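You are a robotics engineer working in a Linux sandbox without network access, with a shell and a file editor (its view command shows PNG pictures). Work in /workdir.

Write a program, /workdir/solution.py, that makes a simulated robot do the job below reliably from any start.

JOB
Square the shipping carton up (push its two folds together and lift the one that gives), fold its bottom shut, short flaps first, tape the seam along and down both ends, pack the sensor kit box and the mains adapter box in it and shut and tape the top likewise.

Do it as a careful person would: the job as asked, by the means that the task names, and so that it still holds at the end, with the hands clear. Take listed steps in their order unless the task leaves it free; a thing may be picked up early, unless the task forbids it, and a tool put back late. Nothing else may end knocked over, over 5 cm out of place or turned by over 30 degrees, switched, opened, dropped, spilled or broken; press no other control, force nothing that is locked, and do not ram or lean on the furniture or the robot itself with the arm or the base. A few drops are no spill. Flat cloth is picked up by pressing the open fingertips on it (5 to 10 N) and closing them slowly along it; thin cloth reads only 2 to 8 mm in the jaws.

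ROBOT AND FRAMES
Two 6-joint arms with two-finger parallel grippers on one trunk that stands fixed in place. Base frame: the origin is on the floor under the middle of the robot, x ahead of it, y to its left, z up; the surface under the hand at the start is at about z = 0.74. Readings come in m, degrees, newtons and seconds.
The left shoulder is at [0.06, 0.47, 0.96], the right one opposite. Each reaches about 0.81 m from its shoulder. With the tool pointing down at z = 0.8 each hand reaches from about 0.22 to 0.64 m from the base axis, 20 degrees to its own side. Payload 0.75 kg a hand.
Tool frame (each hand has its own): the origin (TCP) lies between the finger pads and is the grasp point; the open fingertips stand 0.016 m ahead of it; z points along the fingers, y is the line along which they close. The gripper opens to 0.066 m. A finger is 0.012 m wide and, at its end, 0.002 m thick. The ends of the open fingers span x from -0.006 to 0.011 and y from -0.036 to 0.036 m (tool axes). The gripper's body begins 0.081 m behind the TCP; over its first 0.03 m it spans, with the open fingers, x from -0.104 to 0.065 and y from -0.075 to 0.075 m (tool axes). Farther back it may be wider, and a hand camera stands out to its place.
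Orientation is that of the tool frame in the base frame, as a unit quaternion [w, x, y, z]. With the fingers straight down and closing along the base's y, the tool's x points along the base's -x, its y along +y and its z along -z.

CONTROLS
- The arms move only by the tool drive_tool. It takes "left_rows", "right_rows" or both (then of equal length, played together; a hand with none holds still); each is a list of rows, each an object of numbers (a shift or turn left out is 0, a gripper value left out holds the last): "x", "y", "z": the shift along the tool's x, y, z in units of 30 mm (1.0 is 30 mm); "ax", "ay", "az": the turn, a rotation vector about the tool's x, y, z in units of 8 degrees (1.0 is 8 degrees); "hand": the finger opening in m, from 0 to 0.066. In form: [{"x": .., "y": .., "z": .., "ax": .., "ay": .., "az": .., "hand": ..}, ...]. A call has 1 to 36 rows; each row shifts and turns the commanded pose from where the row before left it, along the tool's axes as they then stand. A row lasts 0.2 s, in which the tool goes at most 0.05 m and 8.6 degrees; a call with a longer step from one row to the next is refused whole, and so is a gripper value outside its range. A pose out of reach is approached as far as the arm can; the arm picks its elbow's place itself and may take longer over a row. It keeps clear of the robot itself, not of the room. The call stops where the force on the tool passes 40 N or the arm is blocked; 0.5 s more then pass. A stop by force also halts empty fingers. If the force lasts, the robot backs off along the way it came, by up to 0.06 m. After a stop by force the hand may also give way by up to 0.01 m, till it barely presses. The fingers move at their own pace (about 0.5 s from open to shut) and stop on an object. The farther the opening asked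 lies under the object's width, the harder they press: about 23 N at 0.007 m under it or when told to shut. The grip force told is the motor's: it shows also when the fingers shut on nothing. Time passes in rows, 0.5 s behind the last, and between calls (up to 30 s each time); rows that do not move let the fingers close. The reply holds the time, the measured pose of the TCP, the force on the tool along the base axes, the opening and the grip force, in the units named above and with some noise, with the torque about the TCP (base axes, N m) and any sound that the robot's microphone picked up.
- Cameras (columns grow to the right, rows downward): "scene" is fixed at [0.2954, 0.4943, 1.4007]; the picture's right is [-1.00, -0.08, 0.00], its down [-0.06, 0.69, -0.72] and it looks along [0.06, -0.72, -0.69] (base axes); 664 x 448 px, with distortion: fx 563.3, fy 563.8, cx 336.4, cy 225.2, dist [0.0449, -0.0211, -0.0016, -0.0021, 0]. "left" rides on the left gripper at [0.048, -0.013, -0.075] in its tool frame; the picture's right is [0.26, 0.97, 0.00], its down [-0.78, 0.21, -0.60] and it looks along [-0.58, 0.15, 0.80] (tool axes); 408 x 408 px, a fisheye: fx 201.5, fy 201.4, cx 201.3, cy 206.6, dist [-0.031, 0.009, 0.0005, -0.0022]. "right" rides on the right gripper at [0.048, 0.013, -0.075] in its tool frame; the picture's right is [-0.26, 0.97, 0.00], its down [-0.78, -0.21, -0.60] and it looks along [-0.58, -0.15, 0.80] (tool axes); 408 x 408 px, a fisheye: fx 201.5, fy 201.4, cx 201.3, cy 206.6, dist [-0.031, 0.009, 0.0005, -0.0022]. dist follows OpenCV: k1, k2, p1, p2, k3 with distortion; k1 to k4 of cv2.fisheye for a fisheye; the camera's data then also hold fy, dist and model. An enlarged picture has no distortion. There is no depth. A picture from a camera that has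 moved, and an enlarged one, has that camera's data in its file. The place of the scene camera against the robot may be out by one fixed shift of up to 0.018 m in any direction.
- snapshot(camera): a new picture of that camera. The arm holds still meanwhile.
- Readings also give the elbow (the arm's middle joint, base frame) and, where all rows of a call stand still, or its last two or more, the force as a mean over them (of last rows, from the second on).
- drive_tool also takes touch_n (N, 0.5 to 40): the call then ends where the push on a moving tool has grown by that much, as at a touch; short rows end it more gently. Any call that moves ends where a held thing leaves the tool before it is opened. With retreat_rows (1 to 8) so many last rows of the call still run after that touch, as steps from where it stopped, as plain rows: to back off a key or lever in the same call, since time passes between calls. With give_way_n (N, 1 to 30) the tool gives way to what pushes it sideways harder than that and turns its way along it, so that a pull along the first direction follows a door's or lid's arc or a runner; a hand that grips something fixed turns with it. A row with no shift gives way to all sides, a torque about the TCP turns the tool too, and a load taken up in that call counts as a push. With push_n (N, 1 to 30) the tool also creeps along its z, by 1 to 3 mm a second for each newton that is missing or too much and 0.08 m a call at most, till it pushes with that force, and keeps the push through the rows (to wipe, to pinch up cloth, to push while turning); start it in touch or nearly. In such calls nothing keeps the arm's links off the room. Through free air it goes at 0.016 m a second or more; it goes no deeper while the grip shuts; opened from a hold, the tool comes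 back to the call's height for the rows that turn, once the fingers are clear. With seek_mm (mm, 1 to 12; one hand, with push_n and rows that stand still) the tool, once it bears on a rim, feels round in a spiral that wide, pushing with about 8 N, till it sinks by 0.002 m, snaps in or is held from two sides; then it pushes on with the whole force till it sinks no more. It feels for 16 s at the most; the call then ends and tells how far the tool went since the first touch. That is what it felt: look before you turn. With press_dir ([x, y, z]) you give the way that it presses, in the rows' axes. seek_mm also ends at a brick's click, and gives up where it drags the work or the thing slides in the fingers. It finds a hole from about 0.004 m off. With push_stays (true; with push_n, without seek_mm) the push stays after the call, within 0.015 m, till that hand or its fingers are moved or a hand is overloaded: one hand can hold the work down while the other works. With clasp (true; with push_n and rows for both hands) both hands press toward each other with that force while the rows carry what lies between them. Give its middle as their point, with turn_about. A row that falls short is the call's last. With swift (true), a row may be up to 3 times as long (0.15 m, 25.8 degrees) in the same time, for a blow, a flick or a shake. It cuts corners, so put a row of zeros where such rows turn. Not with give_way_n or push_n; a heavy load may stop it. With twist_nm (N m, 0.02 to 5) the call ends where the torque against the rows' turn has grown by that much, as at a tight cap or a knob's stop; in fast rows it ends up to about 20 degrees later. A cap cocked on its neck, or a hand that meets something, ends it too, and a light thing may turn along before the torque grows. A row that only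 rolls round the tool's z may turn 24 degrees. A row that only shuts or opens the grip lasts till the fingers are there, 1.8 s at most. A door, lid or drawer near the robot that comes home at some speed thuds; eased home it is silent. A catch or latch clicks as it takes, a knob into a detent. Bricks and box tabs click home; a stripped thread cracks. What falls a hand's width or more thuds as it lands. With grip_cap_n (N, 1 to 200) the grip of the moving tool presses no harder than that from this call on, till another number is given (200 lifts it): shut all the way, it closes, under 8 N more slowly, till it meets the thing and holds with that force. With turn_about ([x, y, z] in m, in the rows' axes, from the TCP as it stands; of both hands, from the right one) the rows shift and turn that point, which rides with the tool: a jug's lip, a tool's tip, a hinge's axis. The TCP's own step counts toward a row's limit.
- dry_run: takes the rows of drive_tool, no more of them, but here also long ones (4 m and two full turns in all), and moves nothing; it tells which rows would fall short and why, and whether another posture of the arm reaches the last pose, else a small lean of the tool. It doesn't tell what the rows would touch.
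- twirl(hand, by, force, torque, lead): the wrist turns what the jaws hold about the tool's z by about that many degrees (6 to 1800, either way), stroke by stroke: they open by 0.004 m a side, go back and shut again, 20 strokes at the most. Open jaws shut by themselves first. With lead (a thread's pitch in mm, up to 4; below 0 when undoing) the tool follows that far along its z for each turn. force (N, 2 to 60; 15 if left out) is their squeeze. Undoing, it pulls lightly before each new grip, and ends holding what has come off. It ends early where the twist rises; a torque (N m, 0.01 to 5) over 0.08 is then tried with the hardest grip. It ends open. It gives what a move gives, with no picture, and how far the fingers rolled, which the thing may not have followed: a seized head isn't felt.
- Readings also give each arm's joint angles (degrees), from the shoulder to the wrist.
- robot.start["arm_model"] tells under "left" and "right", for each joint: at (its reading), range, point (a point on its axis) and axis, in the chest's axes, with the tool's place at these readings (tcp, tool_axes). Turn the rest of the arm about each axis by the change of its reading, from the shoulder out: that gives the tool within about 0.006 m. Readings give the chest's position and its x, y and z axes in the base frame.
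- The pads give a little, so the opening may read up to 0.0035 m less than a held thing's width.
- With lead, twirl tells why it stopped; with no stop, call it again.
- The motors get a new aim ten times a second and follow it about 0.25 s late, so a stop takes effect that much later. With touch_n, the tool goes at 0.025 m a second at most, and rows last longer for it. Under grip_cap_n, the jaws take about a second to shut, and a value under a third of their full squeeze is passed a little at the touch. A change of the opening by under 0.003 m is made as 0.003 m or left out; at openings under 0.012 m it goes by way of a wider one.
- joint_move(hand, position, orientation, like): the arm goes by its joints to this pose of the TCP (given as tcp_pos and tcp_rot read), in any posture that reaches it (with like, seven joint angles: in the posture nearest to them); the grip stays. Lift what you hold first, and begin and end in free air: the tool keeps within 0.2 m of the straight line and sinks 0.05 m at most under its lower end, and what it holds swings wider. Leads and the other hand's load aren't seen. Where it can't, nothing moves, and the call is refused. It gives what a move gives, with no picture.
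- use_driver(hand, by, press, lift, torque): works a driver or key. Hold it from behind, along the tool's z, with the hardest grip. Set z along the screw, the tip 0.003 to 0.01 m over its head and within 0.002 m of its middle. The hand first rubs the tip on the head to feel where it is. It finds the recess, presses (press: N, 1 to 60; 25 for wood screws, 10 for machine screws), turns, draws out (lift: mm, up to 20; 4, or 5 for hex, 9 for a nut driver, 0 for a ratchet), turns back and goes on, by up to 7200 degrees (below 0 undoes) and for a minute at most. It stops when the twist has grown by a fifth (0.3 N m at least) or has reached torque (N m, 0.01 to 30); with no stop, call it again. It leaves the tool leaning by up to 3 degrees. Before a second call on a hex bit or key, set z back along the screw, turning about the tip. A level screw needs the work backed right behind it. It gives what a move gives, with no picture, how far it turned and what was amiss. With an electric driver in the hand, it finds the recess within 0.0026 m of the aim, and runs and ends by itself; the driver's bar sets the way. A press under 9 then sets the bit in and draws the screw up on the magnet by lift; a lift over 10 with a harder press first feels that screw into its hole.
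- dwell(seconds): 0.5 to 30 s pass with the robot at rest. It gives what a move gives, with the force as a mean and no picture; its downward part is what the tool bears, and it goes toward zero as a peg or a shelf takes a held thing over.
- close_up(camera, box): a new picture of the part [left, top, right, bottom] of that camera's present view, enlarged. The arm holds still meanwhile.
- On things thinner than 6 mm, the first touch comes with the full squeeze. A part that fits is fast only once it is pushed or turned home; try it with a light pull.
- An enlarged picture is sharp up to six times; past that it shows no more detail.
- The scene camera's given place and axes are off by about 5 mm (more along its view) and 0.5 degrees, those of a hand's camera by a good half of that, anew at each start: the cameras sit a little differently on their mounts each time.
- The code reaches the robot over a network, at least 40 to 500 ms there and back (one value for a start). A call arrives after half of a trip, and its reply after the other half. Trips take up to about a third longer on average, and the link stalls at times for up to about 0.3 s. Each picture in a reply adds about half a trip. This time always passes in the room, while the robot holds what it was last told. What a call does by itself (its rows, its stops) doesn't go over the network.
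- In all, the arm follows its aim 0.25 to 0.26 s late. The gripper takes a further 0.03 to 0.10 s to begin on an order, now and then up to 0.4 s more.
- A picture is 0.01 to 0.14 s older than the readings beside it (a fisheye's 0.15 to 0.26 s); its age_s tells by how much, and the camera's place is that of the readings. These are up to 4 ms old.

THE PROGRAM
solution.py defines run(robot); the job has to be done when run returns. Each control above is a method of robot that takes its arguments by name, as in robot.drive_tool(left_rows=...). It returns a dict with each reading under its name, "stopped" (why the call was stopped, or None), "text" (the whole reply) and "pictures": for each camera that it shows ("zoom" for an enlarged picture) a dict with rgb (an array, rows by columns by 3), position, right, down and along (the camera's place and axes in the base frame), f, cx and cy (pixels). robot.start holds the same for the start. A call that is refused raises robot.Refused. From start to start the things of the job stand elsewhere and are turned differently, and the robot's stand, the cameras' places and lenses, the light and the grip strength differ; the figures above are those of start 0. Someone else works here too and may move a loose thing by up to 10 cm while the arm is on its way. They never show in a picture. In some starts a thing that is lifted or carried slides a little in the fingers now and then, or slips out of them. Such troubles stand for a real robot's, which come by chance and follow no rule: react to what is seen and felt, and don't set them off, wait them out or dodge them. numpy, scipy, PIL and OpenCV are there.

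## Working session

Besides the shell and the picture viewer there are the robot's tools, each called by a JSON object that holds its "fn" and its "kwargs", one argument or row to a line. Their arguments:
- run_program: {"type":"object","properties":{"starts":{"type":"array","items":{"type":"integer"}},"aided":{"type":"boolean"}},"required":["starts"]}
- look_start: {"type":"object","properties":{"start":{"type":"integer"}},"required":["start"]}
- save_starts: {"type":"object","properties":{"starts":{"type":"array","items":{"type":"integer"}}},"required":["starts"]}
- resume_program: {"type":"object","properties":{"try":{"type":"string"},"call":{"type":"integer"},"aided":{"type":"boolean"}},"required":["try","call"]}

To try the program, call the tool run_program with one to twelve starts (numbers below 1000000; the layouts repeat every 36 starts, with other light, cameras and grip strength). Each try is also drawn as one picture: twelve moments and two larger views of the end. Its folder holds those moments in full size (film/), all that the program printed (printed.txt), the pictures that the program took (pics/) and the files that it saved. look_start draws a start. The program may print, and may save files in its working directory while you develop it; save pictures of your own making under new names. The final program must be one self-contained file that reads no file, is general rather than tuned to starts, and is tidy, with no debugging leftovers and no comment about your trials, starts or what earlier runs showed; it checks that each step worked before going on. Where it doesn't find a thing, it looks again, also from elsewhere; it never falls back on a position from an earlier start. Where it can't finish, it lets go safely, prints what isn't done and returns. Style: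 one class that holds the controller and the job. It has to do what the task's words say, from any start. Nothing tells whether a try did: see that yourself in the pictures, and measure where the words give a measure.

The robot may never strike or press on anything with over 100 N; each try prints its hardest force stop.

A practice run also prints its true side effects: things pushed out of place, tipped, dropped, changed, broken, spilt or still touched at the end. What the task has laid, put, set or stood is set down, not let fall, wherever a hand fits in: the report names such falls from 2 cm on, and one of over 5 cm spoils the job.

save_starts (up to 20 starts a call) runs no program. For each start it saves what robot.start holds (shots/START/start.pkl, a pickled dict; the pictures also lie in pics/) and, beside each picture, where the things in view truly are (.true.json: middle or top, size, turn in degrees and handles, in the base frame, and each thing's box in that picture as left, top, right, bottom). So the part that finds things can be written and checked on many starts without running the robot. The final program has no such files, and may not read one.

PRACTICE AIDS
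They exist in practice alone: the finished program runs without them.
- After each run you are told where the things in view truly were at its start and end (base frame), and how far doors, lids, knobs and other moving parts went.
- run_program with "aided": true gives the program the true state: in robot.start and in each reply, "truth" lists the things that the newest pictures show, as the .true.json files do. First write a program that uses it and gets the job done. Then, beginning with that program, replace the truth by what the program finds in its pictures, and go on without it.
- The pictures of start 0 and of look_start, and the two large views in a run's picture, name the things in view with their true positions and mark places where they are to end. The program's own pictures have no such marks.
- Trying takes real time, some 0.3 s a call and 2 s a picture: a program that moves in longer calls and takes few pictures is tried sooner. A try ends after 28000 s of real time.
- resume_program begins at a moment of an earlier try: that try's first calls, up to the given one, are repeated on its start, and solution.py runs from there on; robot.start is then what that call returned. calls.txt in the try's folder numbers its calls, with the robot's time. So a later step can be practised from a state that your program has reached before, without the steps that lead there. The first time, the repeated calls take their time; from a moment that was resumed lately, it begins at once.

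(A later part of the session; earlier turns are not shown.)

```bash
cd /workdir && cat src/f_tape.py
```

```text
class Tape(Job):
    # ---- the tape gun

    def gun_choice(self, centre, yaw):
        G = turn(2, yaw)
        options = [("right", [(centre + G @ GRASP + Z * up, turn(2, skew) @ G @ GUN_TOOL) for up in (0.06, 0, 0.06)],
                    0.9 ** abs(skew)) for skew in (0, 3, -3, 6, -6, 9, -9)]
        return self.choose(options, [GUN, "handle", "table", "load"], 0.06, bends=(1,))

    def hold_gun(self, offset, axes):
        self.gun_in_hand = self.gun_seen = offset, axes
        self.hold("right", GUN, offset, axes, GUN_BALLS)
        self.working_point["right"] = offset + axes @ ROLLER

    def see_gun_in_hand(self):
        """Measure where the gun's origin and its axes lie in the tool's frame; tells whether it showed well."""
        view, (p, R) = dict(self.look("right"), slopes=np.zeros((6, 12))), self.pose("right")
        scatter = block_diag(np.diag([0.007, 0.001, 0.006, 1.5, 6, 2]) ** 2, self.doubt)

        def held(v):
            spin = axes @ rotation(np.radians(v[3:6]))
            return offset + axes @ (v[:3] + GRASP) - spin @ GRASP, spin

        best = 0.6
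        for droop, (offset, axes) in product((0, 8, -8, 16), (self.gun_seen, self.gun_in_hand)):
            values, _, quality = self.fit([view], lambda v: gun_shape(p + R @ held(v)[0], R @ held(v)[1]),
                                          vec(0, 0, 0, 0, droop, 0), scatter, (45, 22, 10, 4))
            if 'DRAW' in globals() and (quality > best or not droop and best == 0.6): self._hand = values[:6] * (1000, 1000, 1000, 1, 1, 1), quality
            if quality > best:
                best, self.gun_seen = quality, held(values)
            if best > 0.7:
                break
        return best > 0.6

    def close_on_handle(self, way):
        self.go(0.015, right=blend(way[0], way[1], 0.6))
        self.settle("right")
        self.go(0.01, right=way[1])
        self.settle("right")
        self.grip(right=0)
        if abs(self.opening("right") - 0.0215) > 0.004:
            self.release("right", 0.06)
            raise Trouble("the grip on the tape gun missed")
        del self.solids[GUN], self.solids["handle"]

    def handle_error(self):
        """How far the handle shows from its noted place when the gun's height and tilt are left free."""
        centre, yaw = self.things[GUN]

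        def lying(v):
            return centre + v[:3], turn(2, yaw) @ rotation(np.radians(v[3:]))

        values, quality = self.locate([self.look("right")], lambda v: gun_shape(*lying(v)), np.zeros(6), (0.01, 0.01, 0.008, 2, 2, 3))
        origin, G = lying(values)
        if 'DRAW' in globals(): print('   handle', ((origin + (G - turn(2, yaw)) @ GRASP - centre) * 1000).round(), round(quality, 2))
        return (origin - centre + (G - turn(2, yaw)) @ GRASP) * (quality > 0.65)

    def take_gun(self):
        self.come_to(GUN, lambda: self.gun_choice(*self.things[GUN]), 0.06)
        hand, way = self.gun_choice(*self.things[GUN])[:2]
        self.gun_home = self.gun_home or self.things[GUN]
        require(hand and self.lie == "face up", "the tape gun can't be gripped as it lies")
        error = self.handle_error()
        self.close_on_handle([(p + error, R) for p, R in way])
        self.hold_gun(-GUN_TOOL.T @ GRASP, GUN_TOOL.T)
        self.go(0.015, right=way[2])

    def return_gun(self):
        """Lay the gun back. Its head droops in the fingers, and is turned level again as it meets the table."""
        centre, yaw = self.gun_home
        way = self.approach(self.gun_choice(centre, yaw))["right"]
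        self.note("gun over")
        self.go(0.008, right=way[1], push={"right": -2 * Z})
        self.release("right", 0.06)
        self.lie = "face up"
        self.note_place(GUN, (*centre[:2], yaw))
        self.go(0.015, right=way[2], push={"right": np.zeros(3)})
        if self.recheck(GUN, [self.look("right")]) < 0.03 and self.lie == "face up":
            self.gun_home = None

    def lay_gun_flat(self):
        """Tip a gun that stands on its edge onto its side with a fingertip, face up if there is room."""
        centre, yaw = self.things[GUN]
        G = turn(2, yaw) @ LIES[self.lie][0]
        top = vec(*(centre + G @ ROLL)[:2], TABLE + 0.095)
        options = [("right", [tips_at(top + side * G[:, 2] * off + Z * up, aim(bearing(top - self.shoulder["right"]), pitch))
                              for off, up in ((0.055, 0.05), (0.055, 0), (-0.035, 0), (-0.035, 0.06))], merit)
                   for (side, merit), pitch in product(((1, 1), (-1, 0.3)), (80, 60, 45))]
        way = self.approach(self.choose(options, [GUN, "handle"], 0), grip=0)["right"]
        self.go(0.008, right=way[1:])

    def hanging_choice(self):
        centre, yaw = self.things[GUN]
        end, options = centre + heading(yaw) * TAIL[0], []
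        for back, pitch, inward in product((0, 180), (90, 72, 55), (0, 0.08, 0.16)):
            R, upright = aim(yaw + back, pitch), aim(yaw + back, 90)
            move = unit((self.shoulder["right"] + 0.3 * X - end) * (1, 1, 0)) * inward
            way = [(end - 0.07 * R[:, 2], R), (end, R), (end + move / 3 + 0.2 * Z, R), (end + move + 0.29 * Z, upright)]
            options.append(("right", way, pitch / 90 - inward))
        return self.choose(options, [GUN, "handle", "table"], 0.06)

    def hang_gun(self):
        """Lift the gun by the end of its handle, so that it swings down between the fingers."""
        for _ in range(2):
            G = turn(2, self.things[GUN][1]) @ LIES[self.lie][0]
            way = self.approach(self.hanging_choice(), grip=0.06)["right"]
            if self.recheck(GUN, [self.look("right")]) < 0.006:
                break
        self.close_on_handle(way)
        side = np.sign(G[:, 1] @ way[1][1][:, 1])
        axes = np.column_stack([Z, side * Y, -side * X])
        self.hold_gun(-axes @ TAIL, axes)
        self.go(0.012, right=way[2:])

    def lay_hanging_gun(self):
        """Set the hanging gun's nose on the table near its place, and lower its handle so that it lies face up."""
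        (centre, yaw), options = self.gun_home, []
        for nearer, turned in product((0.02, 0.06, 0.1), (0, 12, -12)):
            G = turn(2, yaw + turned)
            nose = centre + G @ (NOSE - nearer * X)
            R = G @ turn(1, 90) @ self.gun_in_hand[1].T
            way = [(nose + G @ turn(1, angle) @ (TAIL - NOSE) + Z * up, R)
                   for angle, up in ((85, 0.025), (85, 0), (70, 0), (52, 0), (34, 0), (16, 0), (0, 0), (0, 0.08))]
            options.append(("right", way, 1 - nearer - abs(turned) / 200))
        way = self.approach(self.choose(options, ["load", "table"], 0.06))["right"]
        self.note("gun hangs")
        self.go(0.01, right=way[1:-1], push={"right": -2 * Z})
        self.release("right", 0.06)
        self.go(0.015, right=way[-1], push={"right": np.zeros(3)})

    def put_gun_back(self):
        """Lay the gun back in its place, from the hand or from wherever it has fallen."""
        for _ in range(10):
            if not self.gun_home:
                return
            if "right" in self.held:
                hanging = self.gun_in_hand[1][2, 0] > 0.99
                self.lay_hanging_gun() if hanging else self.return_gun()
                continue
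            self.find(GUN, self.overview("right"))
            self.note("gun found")
            if not self.lie.startswith("face"):
                self.lay_gun_flat()
            elif self.lie == "face up" and self.gun_choice(*self.things[GUN])[3] > 3:
                self.take_gun()
            elif self.hanging_choice()[3] > 1:
                self.hang_gun()
            else:
                self.draw_nearer(GUN)
        require(not self.gun_home, "the tape gun isn't back in its place")

    # ---- taping

    def roller_at(self, along, up, lean):
        """The right hand's pose with the roller's axle at a place over the seam and the handle leaning ahead."""
        t, w = self.carton[1].T[:2]
        offset, axes = self.gun_in_hand
        tool = rotation(w * np.radians(lean)) @ np.column_stack([-Z, -t, w]) @ axes.T
        return self.spot(along, self.steer, up) - tool @ (offset + axes @ ROLLER), tool

    def holding_choice(self):
        """A way for the left hand to press both long flaps down, then to move aside and hold the carton by its rim."""
        yaw = self.place[2] + 180
        ways = [[tips_at(self.spot(along, across, HIGH_HINGE + SKIN + up), aim(yaw + swing, pitch))
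                 for along, across, up, swing, pitch in ((0.01, 0, 0.08, 0, first), (0.01, 0, 0.04, 0, first), (0.01, 0, 0, 0, first),
                                                         (0.01, 0, 0.03, 0, first), (0.07, -0.03, 0.048, 0, first),
                                                         (0.055, -0.052, 0.033, -48, 45), (0.055, -0.052, 0, -48, 45),
                                                         (0.055, -0.06, 0.05, -48, 45))] for first in (50, 57, 44)]
        return self.on_carton("left", ways, 0.06, [1, 0.9, 0.8])

    def taping_choice(self):
        way = [self.roller_at(*stage[:3]) for stage in TAPE_START + TAPE_UP + TAPE_ON + TAPE_OFF + TAPE_DOWN + TAPE_CLEAR]
        return self.choose([("right", way, 1)], ["carton", *FLAPS], 0.02, bends=(1,))

    def taping_place(self):
        """The place and turn of the carton at which both arms can best tape it."""
        start, best = self.place.copy(), (0, None)
        sagged = GUN_TOOL.T @ turn(1, 10)
        self.gun_in_hand = -sagged @ GRASP, sagged
        for yaw, y, x in product((127, 122, 132), (-0.155, -0.135, -0.175), self.station() + vec(0, 0.025, -0.025)):
            self.place_carton(self.stance, x, y, yaw)
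            score = min(self.taping_choice()[3], self.holding_choice()[3], 8)
            if score > best[0]:
                score = min(score, least(self.carry_choices(start, self.place, 0.01)))
                if 'DRAW' in globals(): print('   station', self.place, round(score, 1))
                best = max(best, (score, (x, y, yaw)), key=lambda option: option[0])
            if best[0] >= 8:
                break
        self.place_carton(self.stance, *start)
        if best[1] is None:
            raise Trouble("no room to tape the carton")
        return best[1]

    def roll(self, stages):
        """Take the roller through its stages. While the tape hangs on the carton, only a lost gun ends this."""
        t, bend = self.carton[1][:, 0], np.sign(self.target["right"][4])
        for along, up, lean, ahead, upward in stages:
            for change in (0, -2, 2, -4, 4, -7, 7):
                try:
                    self.go(0.006, left=self.goal("left"), right=self.roller_at(along, up, lean + change),
                            push={"left": self.push["left"] * Z - 0.6 * ahead * t, "right": ahead * t + upward * Z})
                    break
                except Trouble:
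                    require(not self.has_lost("right"), "the tape gun has slipped out")
                    if self.inverse("right", self.roller_at(along, up, lean + change), bend) is not None:
                        break
            self.note(f"roll {along} {up} {lean} {change}")

    def roller_place(self):
        """Where the roller last showed: along the seam, beside it, and above the carton's middle."""
        (offset, axes), (p, R) = self.gun_seen, self.pose("right")
        return (p + R @ (offset + axes @ ROLLER) - self.carton[0]) @ self.carton[1]

    def follow_seam(self, stages):
        """Roll through stages, and steer the roller back to the seam after each; gives its place on the carton."""
        for stage in stages:
            before = self.roller_place()[2]
            self.heard = ""
            self.roll([stage])
            seen = self.see_gun_in_hand()
            along, aside, up = self.roller_place()
            self.steer = np.clip(self.steer - 0.6 * aside * seen, -0.016, 0.016)
            self.note(f"steer {along * 1000:.0f} {aside * 1000:.0f} {up * 1000:.0f} > {self.steer * 1000:.0f} |")
            self.rips += self.heard.count("rip")
            self.torn |= "snap" in self.heard and min(before, up) > 0.005
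            if along < stage[0] - 0.045:
                self.roll([(along, 0.1, stage[2] / 2, 0, 0), TAPE_CLEAR[-1]])
                raise Trouble("the roller is stuck")
        return along, aside, up

    def tape_wall(self, stages):
        """Roll along an end wall; ease off and do it again while the roll stays silent or the roller ends beside the seam."""
        steer, (first, height, tilt, _, _) = self.steer, stages[0]
        for again in range(3):
            if again:
                self.steer = steer
                self.follow_seam([(1.1 * first, height, tilt, 0, 0)])
            before = self.rips
            _, aside, _ = self.follow_seam([(along, up, lean, ahead * self.firmness, upward) for along, up, lean, ahead, upward in stages])
            if self.rips > before and abs(aside) < 0.01:
                break
            self.firmness = np.clip(self.firmness + (0.2 if abs(aside) < 0.01 else -0.15), 0.7, 1.5)

    def lay_strip(self):
        """Lay one strip up the right end, along the seam and down the left end."""
        for _ in range(3):
            self.approach(self.taping_choice(), exactly=False)
            if self.see_gun_in_hand():
                break
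            self.shift(right=0.05 * Z)
        else:
            raise Trouble("can't make out the tape gun in the hand")
        self.note("steer 0 0")
        self.hold_gun(*self.gun_seen)
        self.confirm_carton("left")
        hold = self.approach(self.holding_choice(), grip=0.06)["left"]
        self.go(0.01, left=hold[1])
        self.go(0.008, left=hold[2], push={"left": -10 * Z})
        self.place_carton(self.stance, *self.place, near=90, far=90)
        self.note("held")
        self.roll(TAPE_START[:1])
        self.settle("right")
        self.follow_seam(TAPE_START[1:])
        self.torn = False
        self.tape_wall(TAPE_UP)
        self.follow_seam(TAPE_ON)
        self.go(0.015, left=hold[3], push={"left": np.zeros(3)})
        self.go(0.015, {"left": 0}, left=hold[4:6])
        self.go(0.008, left=hold[6], push={"left": -11 * Z})
        self.mark('mid')
        top = self.follow_seam(TAPE_OFF)[2]
        for stage in TAPE_EDGE:
            if self.follow_seam([stage])[2] < top - 0.009:
                break
        self.tape_wall(TAPE_DOWN)
        self.mark('laid')

    def cut(self):
        """Lean the gun back onto its blade and draw it away; the roll is heard if the tape still hangs on."""
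        for more in (0, 3, 6):
            self.roll([(along, up, lean - more, *push) for along, up, lean, *push in TAPE_CUT])
            self.heard = ""
            self.roll(TAPE_CLEAR[:1])
            if "rip" not in self.heard.rpartition("snap")[2]:
                break
        self.roll(TAPE_CLEAR[1:])
        self.shift(0.015, left=Z * 0.05)

    def is_taped(self):
        """Whether the tape lies on both long flaps all along the seam, and down both ends."""
        seam = np.any([self.shows_tape(view, SEAM) for view in self.views], 0)
        ends = [self.shows_tape(view, [(SIDE[view["hand"]] * (LONG + SKIN), 0, up) for up in (0.038, 0.026)]) for view in self.views]
        if 'DRAW' in globals(): print('   tape', seam * 1, np.array(ends).ravel() * 1)
        return min(self.flaps["near"], self.flaps["far"]) > 68 and seam.all() and np.all(ends)

    def tape(self):
        if not self.strip_laid:
            self.steer = 0.0
            self.carry(self.taping_place())
            self.mark('carried')
            self.take_gun()
            self.lay_strip()
            self.cut()
            self.strip_laid = True
        self.put_gun_back()
        self.see_carton()
        self.strip_laid = False
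        if self.torn or not self.is_taped():
            self.firmness = min(self.firmness + 0.15, 1.5)
            raise Trouble("the tape broke on the way" if self.torn else "the tape doesn't lie right")

    # ---- the job

    def recover(self):
        """After a mishap, get both hands free and empty, and see how things stand."""
        lost = [(h, thing["name"]) for h, thing in self.held.items() if self.has_lost(h)]
        for hand, name in lost:
            self.release(hand)
        self.back_off()
        for hand in [h for h, thing in self.held.items() if thing["name"] in BOXES]:
            self.put_on_deck(hand)
        self.put_gun_back()
        if self.stance in ("inverted", "upright"):
            self.see_carton()
        for name in self.things.keys() & BOXES.keys() - self.solids.keys() - self.packed:
            self.find(name)

    def succeeds(self, what, step):
        for attempt in range(ATTEMPTS):
            try:
                if attempt:
                    self.recover()
                step()
                return True
            except (Trouble, self.robot.Refused) as trouble:
                print(f"Could not {what}: {trouble}.")
                self.note("trouble")
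        with suppress(Trouble):
            self.recover()
        return False

    def steps(self):
        return [("look over the table", self.survey),
                ("set the two boxes aside", self.clear_table),
                ("square the carton up", self.square_up),
                ("stand it on its top", self.stand_up),
                ("fold its bottom shut", self.shut_bottom),
                ("tape its bottom", self.tape),
                ("turn it over", self.turn_over),
                (f"pack the {ADAPTER}", partial(self.pack, ADAPTER)),
                (f"pack the {KIT}", partial(self.pack, KIT)),
                ("fold its top shut", self.shut_top),
                ("tape its top", self.tape)]

    def work(self):
        steps = self.steps()
        while steps and self.succeeds(*steps[0]):
            self.mark(steps[0][0])
            del steps[0]
        for hand in HANDS:
            with suppress(Trouble):
                self.stand_by(hand)
        print("Not done: " + "; ".join(what for what, _ in steps) + "." if steps else "The carton is packed and taped.")
```

```bash
cd /workdir && sed -n 255,366p src/e_job.py
```

```text
            self.solids[name] = block(centre + C @ (hinge + axes[:, 1] * FLAP / 2), size, C @ axes)

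    def carton_state(self, **flaps):
        return self.stance, np.r_[self.place, self.shear, list({**self.flaps, **flaps}.values())]

    def carton_views(self, *hands):
        point, turned = vec(*self.carton[0][:2], max(self.carton[0][2], 0.83)), wrap(self.place[2] - 90)
        return [self.watch(h, point, [(turned / (1 + (h == "left")) - SIDE[h] * yaw, pitch)
                                      for pitch in (50, 60, 42) for yaw in (55, 40, 70)], 0.27) for h in hands]

    def fit_carton(self, views, stance, guess, spread, shear=3):
        """The carton's state near a guess, and the share of its outline that shows there."""
        shape = (shut_shape if min(guess[-2:]) > 80 else carton_shape)(stance)
        values, quality = self.locate(views, shape, guess, np.r_[spread, spread, 400 * spread, shear, [8] * 4])
        return values, quality * any(in_sight(view, vec(*values[:2], MIDDLE_HEIGHT[stance])) for view in views)

    def confirm_carton(self, hand):
        values, quality = self.fit_carton(self.carton_views(hand), *self.carton_state(), 0.008)
        if 'DRAW' in globals(): print('   confirm', ((values[:3] - self.place) * (1000, 1000, 1)).round(), round(quality, 2))
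        require(quality > 0.42 and np.linalg.norm(values[:2] - self.place[:2]) < 0.02, "the carton has been moved")

    def see_carton(self, spread=0.008, shear=3):
        """Fit the carton to new views: as it should now be or as it was last seen, there or nearby."""
        states = [self.carton_state(), *self.last_seen]
        for elsewhere in (False, True):
            views = self.overview("left", (75,)) + self.overview("right", (75,)) if elsewhere else self.carton_views(*HANDS)
            fits = []
            for move in NEARBY:
                for stance, guess in states:
                    moved = guess + np.r_[move, np.zeros(5)]
                    fits.append((stance, *self.fit_carton(views, stance, moved, 0.018 if any(move) else spread, shear)))
                stance, values, quality = max(fits, key=lambda fit: fit[2])
                if quality > 0.53:
                    break
            if quality > 0.42:
                self.place_carton(stance, *values[:4], **dict(zip(FLAPS, values[4:])))
                self.last_seen, self.views = [self.carton_state()], views
                self.seen(values, [fit[2] for fit in fits], states[0][1])
                return
        raise Trouble("can't find the carton")

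    def clasp_ways(self, begin, end, rolls, tool_roll, contact, pitches, gaps=(0.035, 0.035)):
        """Both hands' poses for clasping the short walls and rolling the carton over about its seam to a new place."""
        first, last = begin[2], end[2]
        start = vec(*begin[:2], MIDDLE_HEIGHT[self.stance])
        finish = vec(*end[:2], MIDDLE_HEIGHT["inverted" if self.stance == "lying" else "upright"] + 0.003)
        a, b = (centre + turn(2, yaw) @ turn(0, roll) @ contact for centre, yaw, roll in zip((start, finish), (first, last), rolls))
        middle = vec(*(a + b)[:2] / 2, 0.915)
        stages = [(a + Z * 0.03, first, 0, gaps), (a, first, 0, gaps), (a, first, 0, (0, 0)), (a + Z * 0.04, first, 0, (0, 0))]
        stages += [(middle, (first + last) / 2, share, (0, 0)) for share in np.linspace(0, 1, 7)]
        stages += [(b + Z * 0.03, last, 1, (0, 0)), (b, last, 1, (0, 0)), (b, last, 1, (0.035, 0.035)), (b + Z * 0.05, last, 1, (0.05, 0.05))]
        ways = {h: [] for h in HANDS}
        for point, yaw, share, offs in stages:
            C = turn(2, yaw) @ turn(0, rolls[0] + (rolls[1] - rolls[0]) * share)
            pitch = pitches[0] + (pitches[1] - pitches[0]) * (1 - np.cos(np.pi * share)) / 2
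            for h, off in zip(HANDS, offs):
                tool = C @ aim(90 + 90 * SIDE[h], pitch, tool_roll)
                ways[h].append(tips_at(point + C[:, 0] * SIDE[h] * (LONG + SKIN + off), tool))
        return ways

    def clasp(self, choices, width, force):
        """Go through both hands' ways, pressing the fingertips on the short walls from the third pose on."""
        ways = self.approach(*choices, grip=width)
        across = [unit(left[0] - right[0]) * force for left, right in zip(ways["left"], ways["right"])]
        for part, pace, pressing in ((slice(1, 2), 0.016, 0), (slice(2, 3), 0.008, 1), (slice(3, 4), 0.012, 1),
                                     (slice(4, -3), 0.013, 1), (slice(-3, -2), 0.008, 1), (slice(-2, None), 0.014, 0)):
            self.go(pace, push={h: -SIDE[h] * pressing * np.array(across[part]) for h in HANDS},
                    **{h: ways[h][part] for h in HANDS})
            self.note(f"clasp {part.start}")

    def on_carton(self, hand, ways, width, merits=None):
        options = [(hand, way, merit) for way, merit in zip(ways, merits or [1] * len(ways))]
        return self.choose(options, ["carton", *FLAPS], width)

    def best_clasp(self, options):
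        return max(([self.on_carton(h, [ways[h]], 0.05) for h in HANDS] for ways in options), key=lambda pair: min(least(pair), 8))

    def from_above(self, hand, ways, width, merits):
        return self.on_carton(hand, [[(way[0][0] + Z * 0.05, way[0][1])] + way for way in ways], width, merits)

    def descend(self, *choices, grip):
        """Bring hands down along ways that were chosen from above, and give the rest of these ways by hand."""
        ways = {h: way[1:] for h, way in self.approach(*choices, grip=grip, exactly=False).items()}
        self.go(0.015, **{h: way[0] for h, way in ways.items()})
        self.settle(*ways)
        return ways

    def stand_up(self):
        """Clasp the lying carton square and stand it on its top flaps."""
        if self.stance == "lying":
            lean = WIDE * np.sin(np.radians(self.shear))
            self.place[:2] += heading(self.place[2])[:2] * lean
            options = [self.clasp_ways(self.place, self.middle(), (-90, 0), 0, -Y * up, (pitch, 0), (0.02, 0.025 + 2 * lean))
                       for pitch, up in product((0, 8, -8), (0.014, 0.028))]
            self.clasp(self.best_clasp(options), 0.05, 8)
            self.place_carton("inverted", *self.middle())
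            self.see_carton(spread=0.012, shear=8)
        require(self.stance == "inverted", "the carton doesn't stand")

    def turning_choices(self, begin, end):
        return self.best_clasp([self.clasp_ways(begin, end, (0, roll), tool_roll, -0.018 * Z, (8, -8))
                                for roll, tool_roll in product((180, -180), (180, 0))])

    def shows_tape(self, view, spots):
        """Which spots (along, across, up) of the carton show more of the tape's colour than the card on both sides."""
        points = np.array([[self.spot(along, across, up) for across in (on, -0.05, 0.05)] for along, on, up in spots])
        return tints(view, points)[..., 2] @ (1, -0.5, -0.5) * in_sight(view, points[:, 0]) > 0.12

    def is_bottom_up(self):
        """Upside down and shut or upright and open, the carton has the same outline; its tape tells which it is."""
        before = self.carton_state()
        self.place_carton("inverted", *self.place, **dict.fromkeys(FLAPS, 90.0))
```

```bash
cd /workdir && cat src/c_arm.py
```

```text
class Arms:
    def __init__(self, robot):
        self.robot = robot
        self.state = robot.start
        self.shoulder = {h: vec(0.06, 0.47 * SIDE[h], 0.96) for h in HANDS}
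        self.offset = {h: np.zeros(6) for h in HANDS}
        self.command = {h: self.reading(h)[1] for h in HANDS}
        self.in_step = {h: False for h in HANDS}
        self.target = {h: self.joints(h) for h in HANDS}
        self.bias = {h: np.zeros(6) for h in HANDS}
        self.trend = {h: np.zeros(6) for h in HANDS}
        self.push = {h: np.zeros(3) for h in HANDS}
        self.working_point = {h: TIP * Z for h in HANDS}
        self.solids = {"deck": block((-0.13, 0, DECK - 0.2), (0.6, 1.6, 0.4))}
        self.held = {}
        self.bumps = {h: [] for h in HANDS}
        self.heard = ""
        self.random = np.random.default_rng(0)

    # ---- readings

    def call(self, name, **arguments):
        reply = getattr(self.robot, name)(**arguments)
        if "left_tcp_pos" in reply:
            self.state = reply
        self.heard += reply["text"].partition("heard:")[2].partition("\n")[0]
        for h in HANDS if reply.get("stopped") else ():
            self.push[h] = np.zeros(3)
            self.start_over(h, np.zeros(6))
        return reply

    def start_over(self, hand, lead):
        """Go on from where the arm is, its command taken to lie `lead` degrees from its joints' readings."""
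        self.target[hand], self.command[hand] = self.joints(hand), self.forward(hand, self.reading(hand)[0] + lead)
        self.bias[hand], self.in_step[hand] = np.zeros(6), False

    def reading(self, hand):
        """The joint angles and the tool's pose as the motors tell them."""
        w, x, y, z = self.state[hand + "_tcp_rot"]
        pose = vec(*self.state[hand + "_tcp_pos"]), Rotation.from_quat([x, y, z, w]).as_matrix()
        return vec(*self.state[hand + "_joint angles"])[JOINTS], pose

    def corrected(self, hand, q, pose):
        """The tool's true pose at a reading, by the joint offsets that the calibration has found."""
        (p0, R0), (p1, R1) = self.forward(hand, q), self.forward(hand, q + self.offset[hand])
        return pose[0] + p1 - p0, R1 @ R0.T @ pose[1]

    def pose(self, hand):
        return self.corrected(hand, *self.reading(hand))

    def tips(self, hand):
        p, R = self.pose(hand)
        return p + TIP * R[:, 2]

    def joints(self, hand):
        return self.reading(hand)[0] + self.offset[hand]

    def opening(self, hand):
        return self.state[hand + "_grip_width"]

    def has_lost(self, hand):
        return hand in self.held and self.opening(hand) < self.held[hand]["width"] - 0.006

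    def goal(self, hand):
        return self.forward(hand, self.target[hand])

    # ---- kinematics

    def links(self, hand, q):
        """Elbow, wrist, TCP, tool axes and joint axes for one set of joint angles or an array of them."""
        q = np.asarray(q, float)
        s = -SIDE[hand]
        R1 = turn(2, s * q[..., 0])
        R2 = R1 @ turn(1, q[..., 1])
        R3 = R2 @ turn(1, q[..., 2])
        R4 = R3 @ turn(2, s * q[..., 3])
        R = R4 @ turn(1, q[..., 4]) @ turn(2, s * q[..., 5])
        elbow = self.shoulder[hand] + R2 @ ELBOW
        wrist = elbow + FOREARM * R3[..., 2]
        axes = [s * R1[..., 2], R1[..., 1], R1[..., 1], s * R3[..., 2], R4[..., 1], s * R[..., 2]]
        return elbow, wrist, wrist + HAND * R[..., 2], R, axes

    def forward(self, hand, q):
        return self.links(hand, q)[2:4]

    def levers(self, hand, q, point):
        """For each joint, its axis and how far it shifts a point of the tool per radian."""
        elbow, wrist, tcp, R, axes = self.links(hand, q)
        pivots = np.array([self.shoulder[hand]] * 2 + [elbow] + [wrist] * 3)
        return np.array(axes), np.cross(axes, tcp + R @ point - pivots)

    def yielding(self, hand, q, force):
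        """How far the soft joints give (degrees) when the hand's working point presses with a force."""
        return np.degrees(self.levers(hand, q, self.working_point[hand])[1] @ force / STIFFNESS)

    def spare(self, hand, q):
        """How many degrees joint angles keep from the joints' limits and from a straight wrist or elbow."""
        q = q - self.offset[hand]
        return min((q - LOW).min(), (HIGH - q).min(), np.abs(q[..., 4]).min() - 8, (q[..., 2].min() - 21) / 2.5)

    def inverse(self, hand, pose, bend):
        """Joint angles for a pose with the wrist bent to the side `bend` (+1 or -1); None if out of reach."""
        p, R = pose
        s = -SIDE[hand]
        w = p - HAND * R[:, 2] - self.shoulder[hand]
        upper, lean = np.linalg.norm(ELBOW), np.arctan2(ELBOW[0], ELBOW[2])
        c = (w @ w - upper ** 2 - FOREARM ** 2) / (2 * upper * FOREARM)
        if abs(c) > 0.99:
            return None
        e = np.arccos(c)
        q2 = np.arctan2(np.hypot(w[0], w[1]), w[2]) - np.arctan2(FOREARM * np.sin(e), upper + FOREARM * c) - lean
        M = (turn(2, bearing(w)) @ turn(1, np.degrees(q2 + e + lean))).T @ R
        q = np.degrees([s * np.arctan2(w[1], w[0]), q2, e + lean,
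                        s * np.arctan2(bend * M[1, 2], bend * M[0, 2]),
                        bend * np.arccos(np.clip(M[2, 2], -1, 1)),
                        s * np.arctan2(bend * M[2, 1], -bend * M[2, 0])])
        return q if self.spare(hand, q) >= 0 else None

    def follow(self, hand, poses, bend):
        """Joint angles along a row of close poses; None if the wrist would jump or a pose is out of reach."""
        path = []
        for pose in poses:
            q = self.inverse(hand, pose, bend)
            if q is None or (path and np.abs(q - path[-1]).max() > 60):
                return None
            path.append(q)

    # ---- keeping clear

    def spheres(self, hand, q, width=None, loaded=True):
        """Balls that cover the hand, its load and the arm: centres (..., n, 3) and radii."""
        y = (self.opening(hand) if width is None else width) / 2
        fingers = [(0, s * (y + out), z, r) for s in (-1, 1)
                   for out, z, r in ((0.001, 0.009, 0.007), (0.004, -0.008, 0.011), (0.008, -0.03, 0.017),
                                     (0.012, -0.058, 0.024))]
        body = [(0, -0.056, -0.092, 0.021), (0, 0.056, -0.092, 0.021), (0, 0, -0.1, 0.035),
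                (0.047, -0.013 * SIDE[hand], -0.088, 0.02), (-0.08, 0, -0.1, 0.028), (-0.05, 0, -0.125, 0.028),
                (0, 0, -0.15, 0.035)]
        local = np.vstack([fingers, body, *([self.held[hand]["balls"]] if loaded and hand in self.held else [])])
        elbow, wrist, tcp, R, _ = self.links(hand, q)
        tool = tcp[..., None, :] + np.einsum("...ij,nj->...ni", R, local[:, :3])
        arm = [wrist + (elbow - wrist) * t for t in np.linspace(0, 1, 6)]
        arm += [elbow + (self.shoulder[hand] - elbow) * t for t in (0.25, 0.5, 0.75, 1)]
        return np.concatenate([tool, np.stack(arm, -2)], -2), np.r_[local[:, 3], [0.038] * 6, [0.05] * 4]

    def clearance(self, hand, q, ignore=(), width=None):
        """The least distance of the arm at each set of joint angles from the known things and from the robot."""
        points, radii = self.spheres(hand, q, width, "load" not in ignore)
        low = slice(8 * ("table" in ignore), -2)
        gaps = [(points[..., low, 2] - TABLE - radii[low]).min(-1)]
        gaps += [(gap_to(solid, points) - radii).min(-1) for name, solid in self.solids.items() if name not in ignore]
        pairs = [(points[..., 8:-10, :], radii[8:-10], points[..., -8:, :], radii[-8:] - 0.02)]
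        if "mate" not in ignore:
            mate = HANDS[hand == "left"]
            pairs.append((points, radii, *self.spheres(mate, self.target[mate])))
        for a, ra, b, rb in pairs:
            apart = np.linalg.norm(a[..., :, None, :] - b[..., None, :, :], axis=-1) - ra[:, None] - rb
            gaps.append(apart.min((-1, -2)))
        return np.min(gaps, axis=0)

    def choose(self, options, ignore=(), width=None, bends=(1, -1)):
        """Of (hand, poses, merit) options, the one that its arm goes through most freely: hand, poses, bend, score."""
        best = None, None, None, 0
        for hand, way, merit in sorted(options, key=lambda option: -option[2]):
            for bend in bends if 12 * merit > best[3] else ():
                path = self.follow(hand, between(way), bend)
                if path is not None:
                    gap = self.clearance(hand, path, ["mate", *ignore], width).min()
                    detour = np.abs(path[0] - self.target[hand]).max() / (600 if hand in self.held else 4000)
                    bumps = sum(np.abs(path - q).max(1).min() < 12 for q in self.bumps[hand])
                    score = min(self.spare(hand, path) + 2, 1000 * gap, 12) * merit * (1 - detour) * 0.3 ** bumps
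                    if score > best[3]:
                        best = hand, way, bend, score
        return best

    def route(self, hand, end):
        """Corners in joint space from where the arm is to `end`, clear of everything known."""
        start = self.target[hand]
        weight = vec(1.0, 1.0, 0.8, 0.4, 0.5, 0.25)
        ends = self.clearance(hand, np.array([start, end]))

        def free(a, b):
            q = np.linspace(a, b, int(np.abs((b - a) * weight).max() / 1.5) + 2)
            need = 0.04
            for at, gap in zip((start, end), ends):
                need = np.minimum(need, gap - 0.002 + 0.001 * np.linalg.norm((q - at) * weight, axis=1))
            turn_with_straight_wrist = np.mean(np.abs(q[:, 4]) < 14) * abs(b[3] - a[3])
            return turn_with_straight_wrist < 20 and np.all(self.clearance(hand, q) >= need)

        line = [blend(self.forward(hand, start), self.forward(hand, end), t) for t in np.linspace(0, 1, 17)]
        arcs = (self.follow(hand, [(p + Z * lift * np.sin(np.pi * k / 16), R) for k, (p, R) in enumerate(line)], np.sign(end[4]))
                for lift in (0, 0.03, 0.06, 0.1, 0.14) if hand in self.held and start[4] * end[4] > 0)
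        for corners in (*arcs, [start, end]):
            if corners is not None and all(map(free, corners, corners[1:])):
                return corners
        trees = [[(start, None)], [(end, None)]]
        for attempt in range(1500):
            mine, theirs = trees[attempt % 2], trees[1 - attempt % 2]
            base = mine[self.random.integers(len(mine))][0]
            q = base + self.random.normal(0, 12, 6) / weight + vec(0, -6, -3, 0, 0, 0)
            q = np.clip(q, np.maximum(LOW, vec(-40, -70, 20, -175, -105, -175)), HIGH)
            near = min(mine, key=lambda node: np.linalg.norm((node[0] - q) * weight))
            if not free(near[0], q):
                continue
            mine.append((q, near))
            near = min(theirs, key=lambda node: np.linalg.norm((node[0] - q) * weight))
            if free(q, near[0]):
                halves = []
                for node in (mine[-1], near)[::1 - 2 * (attempt % 2)]:
                    halves.append([])
                    while node:
                        halves[-1].append(node[0])
                        node = node[1]
                corners = halves[0][::-1] + halves[1]
                for _ in range(40):
                    i = self.random.integers(1, len(corners) - 1) if len(corners) > 2 else 0
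                    for share in (1, 0.5, 0.2) if i else ():
                        q = corners[i] + share * ((corners[i - 1] + corners[i + 1]) / 2 - corners[i])
                        if free(corners[i - 1], q) and free(q, corners[i + 1]):
                            corners[i:i + 1] = [] if share == 1 else [q]
                            break
                return corners
        raise Trouble(f"no clear way for the {hand} arm")

    # ---- moving

    def play(self, paths, grip=None, push=None, **options):
        """Run joint paths of equal length. `push` gives the force that a hand is to press with at each point."""
        count = len(next(iter(paths.values())))
        poses = {}
        for h, path in paths.items():
            aims = []
            for q, force in zip(path, np.broadcast_to((push or {}).get(h, self.push[h]), (count, 3))):
                self.trend[h] = np.clip(self.trend[h] + (q - self.target[h]) / 0.15, -1, 1)
                self.target[h], self.push[h] = q, force
                aims.append(q - self.offset[h] + self.bias[h] + LAG * self.trend[h] - SAG + self.yielding(h, q, force))
            poses[h] = [self.command[h]] + list(zip(*self.forward(h, np.clip(aims, LOW - 1.5, HIGH + 1.5))))
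        rows = {h: [] for h in paths}
        for i in range(count):
            parts = max(steps(poses[h][i], poses[h][i + 1], 0.048, 8.4) for h in paths)
            for h in paths:
                for k in range(parts):
                    (p0, R0), (p, R) = (blend(poses[h][i], poses[h][i + 1], t / parts) for t in (k, k + 1))
                    step = np.r_[R0.T @ (p - p0) / 0.03, np.degrees(rotvec(R0.T @ R)) / 8]
                    rows[h].append(dict(zip(("x", "y", "z", "ax", "ay", "az"), step.tolist())))
        for h in paths:
            self.command[h] = poses[h][-1]
            if grip and h in grip:
                rows[h][0]["hand"] = float(grip[h])
        for first in range(0, len(rows[h]), 36):
            reply = self.call("drive_tool", **{h + "_rows": rows[h][first:first + 36] for h in rows}, **options)
            if reply["stopped"]:
                for h in paths:
                    self.bumps[h].append(self.target[h])
                raise Trouble(reply["stopped"].partition(" (the")[0])
            for h in paths:
                if self.has_lost(h):
                    raise Trouble(f"the {self.held[h]['name']} has slipped out")
            if "out of reach" in reply["text"]:
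                near = all(steps(self.pose(h), self.goal(h), 0.02, 10) == 1 for h in paths)
                for h in paths:
                    self.start_over(h, self.yielding(h, self.joints(h), self.push[h]) - SAG)
                if not near:
                    raise Astray("the arm can't follow its way")
                return

    def go(self, pace=0.025, grip=None, push=None, **ways):
        """Move each named hand in straight lines through a pose or a list of poses, `pace` m a row.

        `push` gives the force that a hand is to press with at its pose, or one for each of its poses."""
        ways = {h: [self.goal(h)] + ([way] if isinstance(way, tuple) else list(way)) for h, way in ways.items()}
        pushes = {h: [self.push[h], *np.broadcast_to((push or {}).get(h, self.push[h]), (len(way) - 1, 3))]
                  for h, way in ways.items()}
        poses, forces = {h: [] for h in ways}, {h: [] for h in ways}
        for i in range(max(map(len, ways.values())) - 1):
            legs = {h: np.minimum((i, i + 1), len(way) - 1) for h, way in ways.items()}
            parts = max(steps(ways[h][a], ways[h][b], pace, min(7, 400 * pace)) for h, (a, b) in legs.items())
            for h, (a, b) in legs.items():
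                poses[h] += [blend(ways[h][a], ways[h][b], (k + 1) / parts) for k in range(parts)]
                forces[h] += list(np.linspace(pushes[h][a], pushes[h][b], parts + 1)[1:])
        paths = {h: self.follow(h, poses[h], np.sign(self.target[h][4])) for h in ways}
        require(all(path is not None for path in paths.values()), "a move lies out of reach")
        self.play(paths, grip, forces)

    def shift(self, pace=0.025, grip=None, **moves):
        """Move hands by vectors, ending any push."""
        self.go(pace, grip, {h: np.zeros(3) for h in moves},
                **{h: (self.goal(h)[0] + move, self.goal(h)[1]) for h, move in moves.items()})

    def approach(self, *choices, grip=None, exactly=True):
        """Take hands through free air to the first poses of their chosen ways, and give the ways by hand."""
        for hand, way, bend, _ in choices:
            if hand is None:
                raise Trouble("no hand can reach")
            self.swing(hand, self.inverse(hand, way[0], bend), grip)
        if exactly:
            self.settle(*(choice[0] for choice in choices))
        return {choice[0]: choice[1] for choice in choices}

    def swing(self, hand, end, grip=None):
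        """Take an arm through free air to a posture; where it strays, plan anew from there."""
        for _ in range(4):
            corners, path = self.route(hand, end), []
            for a, b in zip(corners, corners[1:]):
                fine = list(zip(*self.forward(hand, np.linspace(a, b, 21))))
                parts = max(20 * max(steps(p, q, 0.04, 7.5, whole=False) for p, q in zip(fine, fine[1:])),
                            np.abs(b - a).max() / 8)
                path += list(np.linspace(a, b, int(parts * (1.3 if hand in self.held else 1)) + 2)[1:])
            self.bias[hand] = np.zeros(6)
            with suppress(Astray):
                self.play({hand: path}, None if grip is None else {hand: grip}, {hand: np.zeros(3)})
            if np.abs(self.joints(hand) - end).max() < 25 and np.abs(self.target[hand] - end).max() < 0.1:
                break
            self.start_over(hand, -SAG)
        else:
            raise Astray("the arm can't follow its way")
        if not self.in_step[hand] or np.linalg.norm(self.pose(hand)[0] - self.goal(hand)[0]) > 0.015:
            p, R = self.command[hand]
            x, y, z, w = Rotation.from_matrix(R).as_quat().tolist()
            with suppress(self.robot.Refused):
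                self.call("joint_move", hand=hand, position=p.tolist(), orientation=[w, x, y, z],
                          like=list(self.state[hand + "_joint angles"]))
                self.in_step[hand] = True

    def settle(self, *hands, within=0.002):
        """Take out what the soft joints lag behind their aim, in free air."""
        for _ in range(4):
            off = [h for h in hands if np.linalg.norm(self.pose(h)[0] - self.goal(h)[0]) > within]
            if not off:
                break
            for h in off:
                short = self.target[h] - self.joints(h)
                self.bias[h] = np.clip(self.bias[h] + 0.7 * short, -2, 2)
                self.trend[h] = np.clip(self.trend[h] + short / 0.2, -1, 1)
            self.play({h: [self.target[h]] * 2 for h in off})

    def grip(self, **widths):
        self.call("drive_tool", **{h + "_rows": [{"hand": float(w)}] for h, w in widths.items()})

    def release(self, hand, width=0.066):
        self.grip(**{hand: width})
        self.held.pop(hand, None)
        self.working_point[hand] = TIP * Z

    def back_off(self):
        """Draw both hands back and up from whatever they touch, as far as they can go."""
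        close = [h for h in HANDS if self.tips(h)[2] < TABLE + 0.22 or self.clearance(h, self.target[h]) < 0.025]
        for (back, up), h in product(((0.03, 0), (0.01, 0.025), (0, 0.03)), sorted(close, key=lambda h: -self.tips(h)[2])):
            with suppress(Trouble):
                self.shift(0.012, **{h: up * Z - back * self.goal(h)[1][:, 2]})
```

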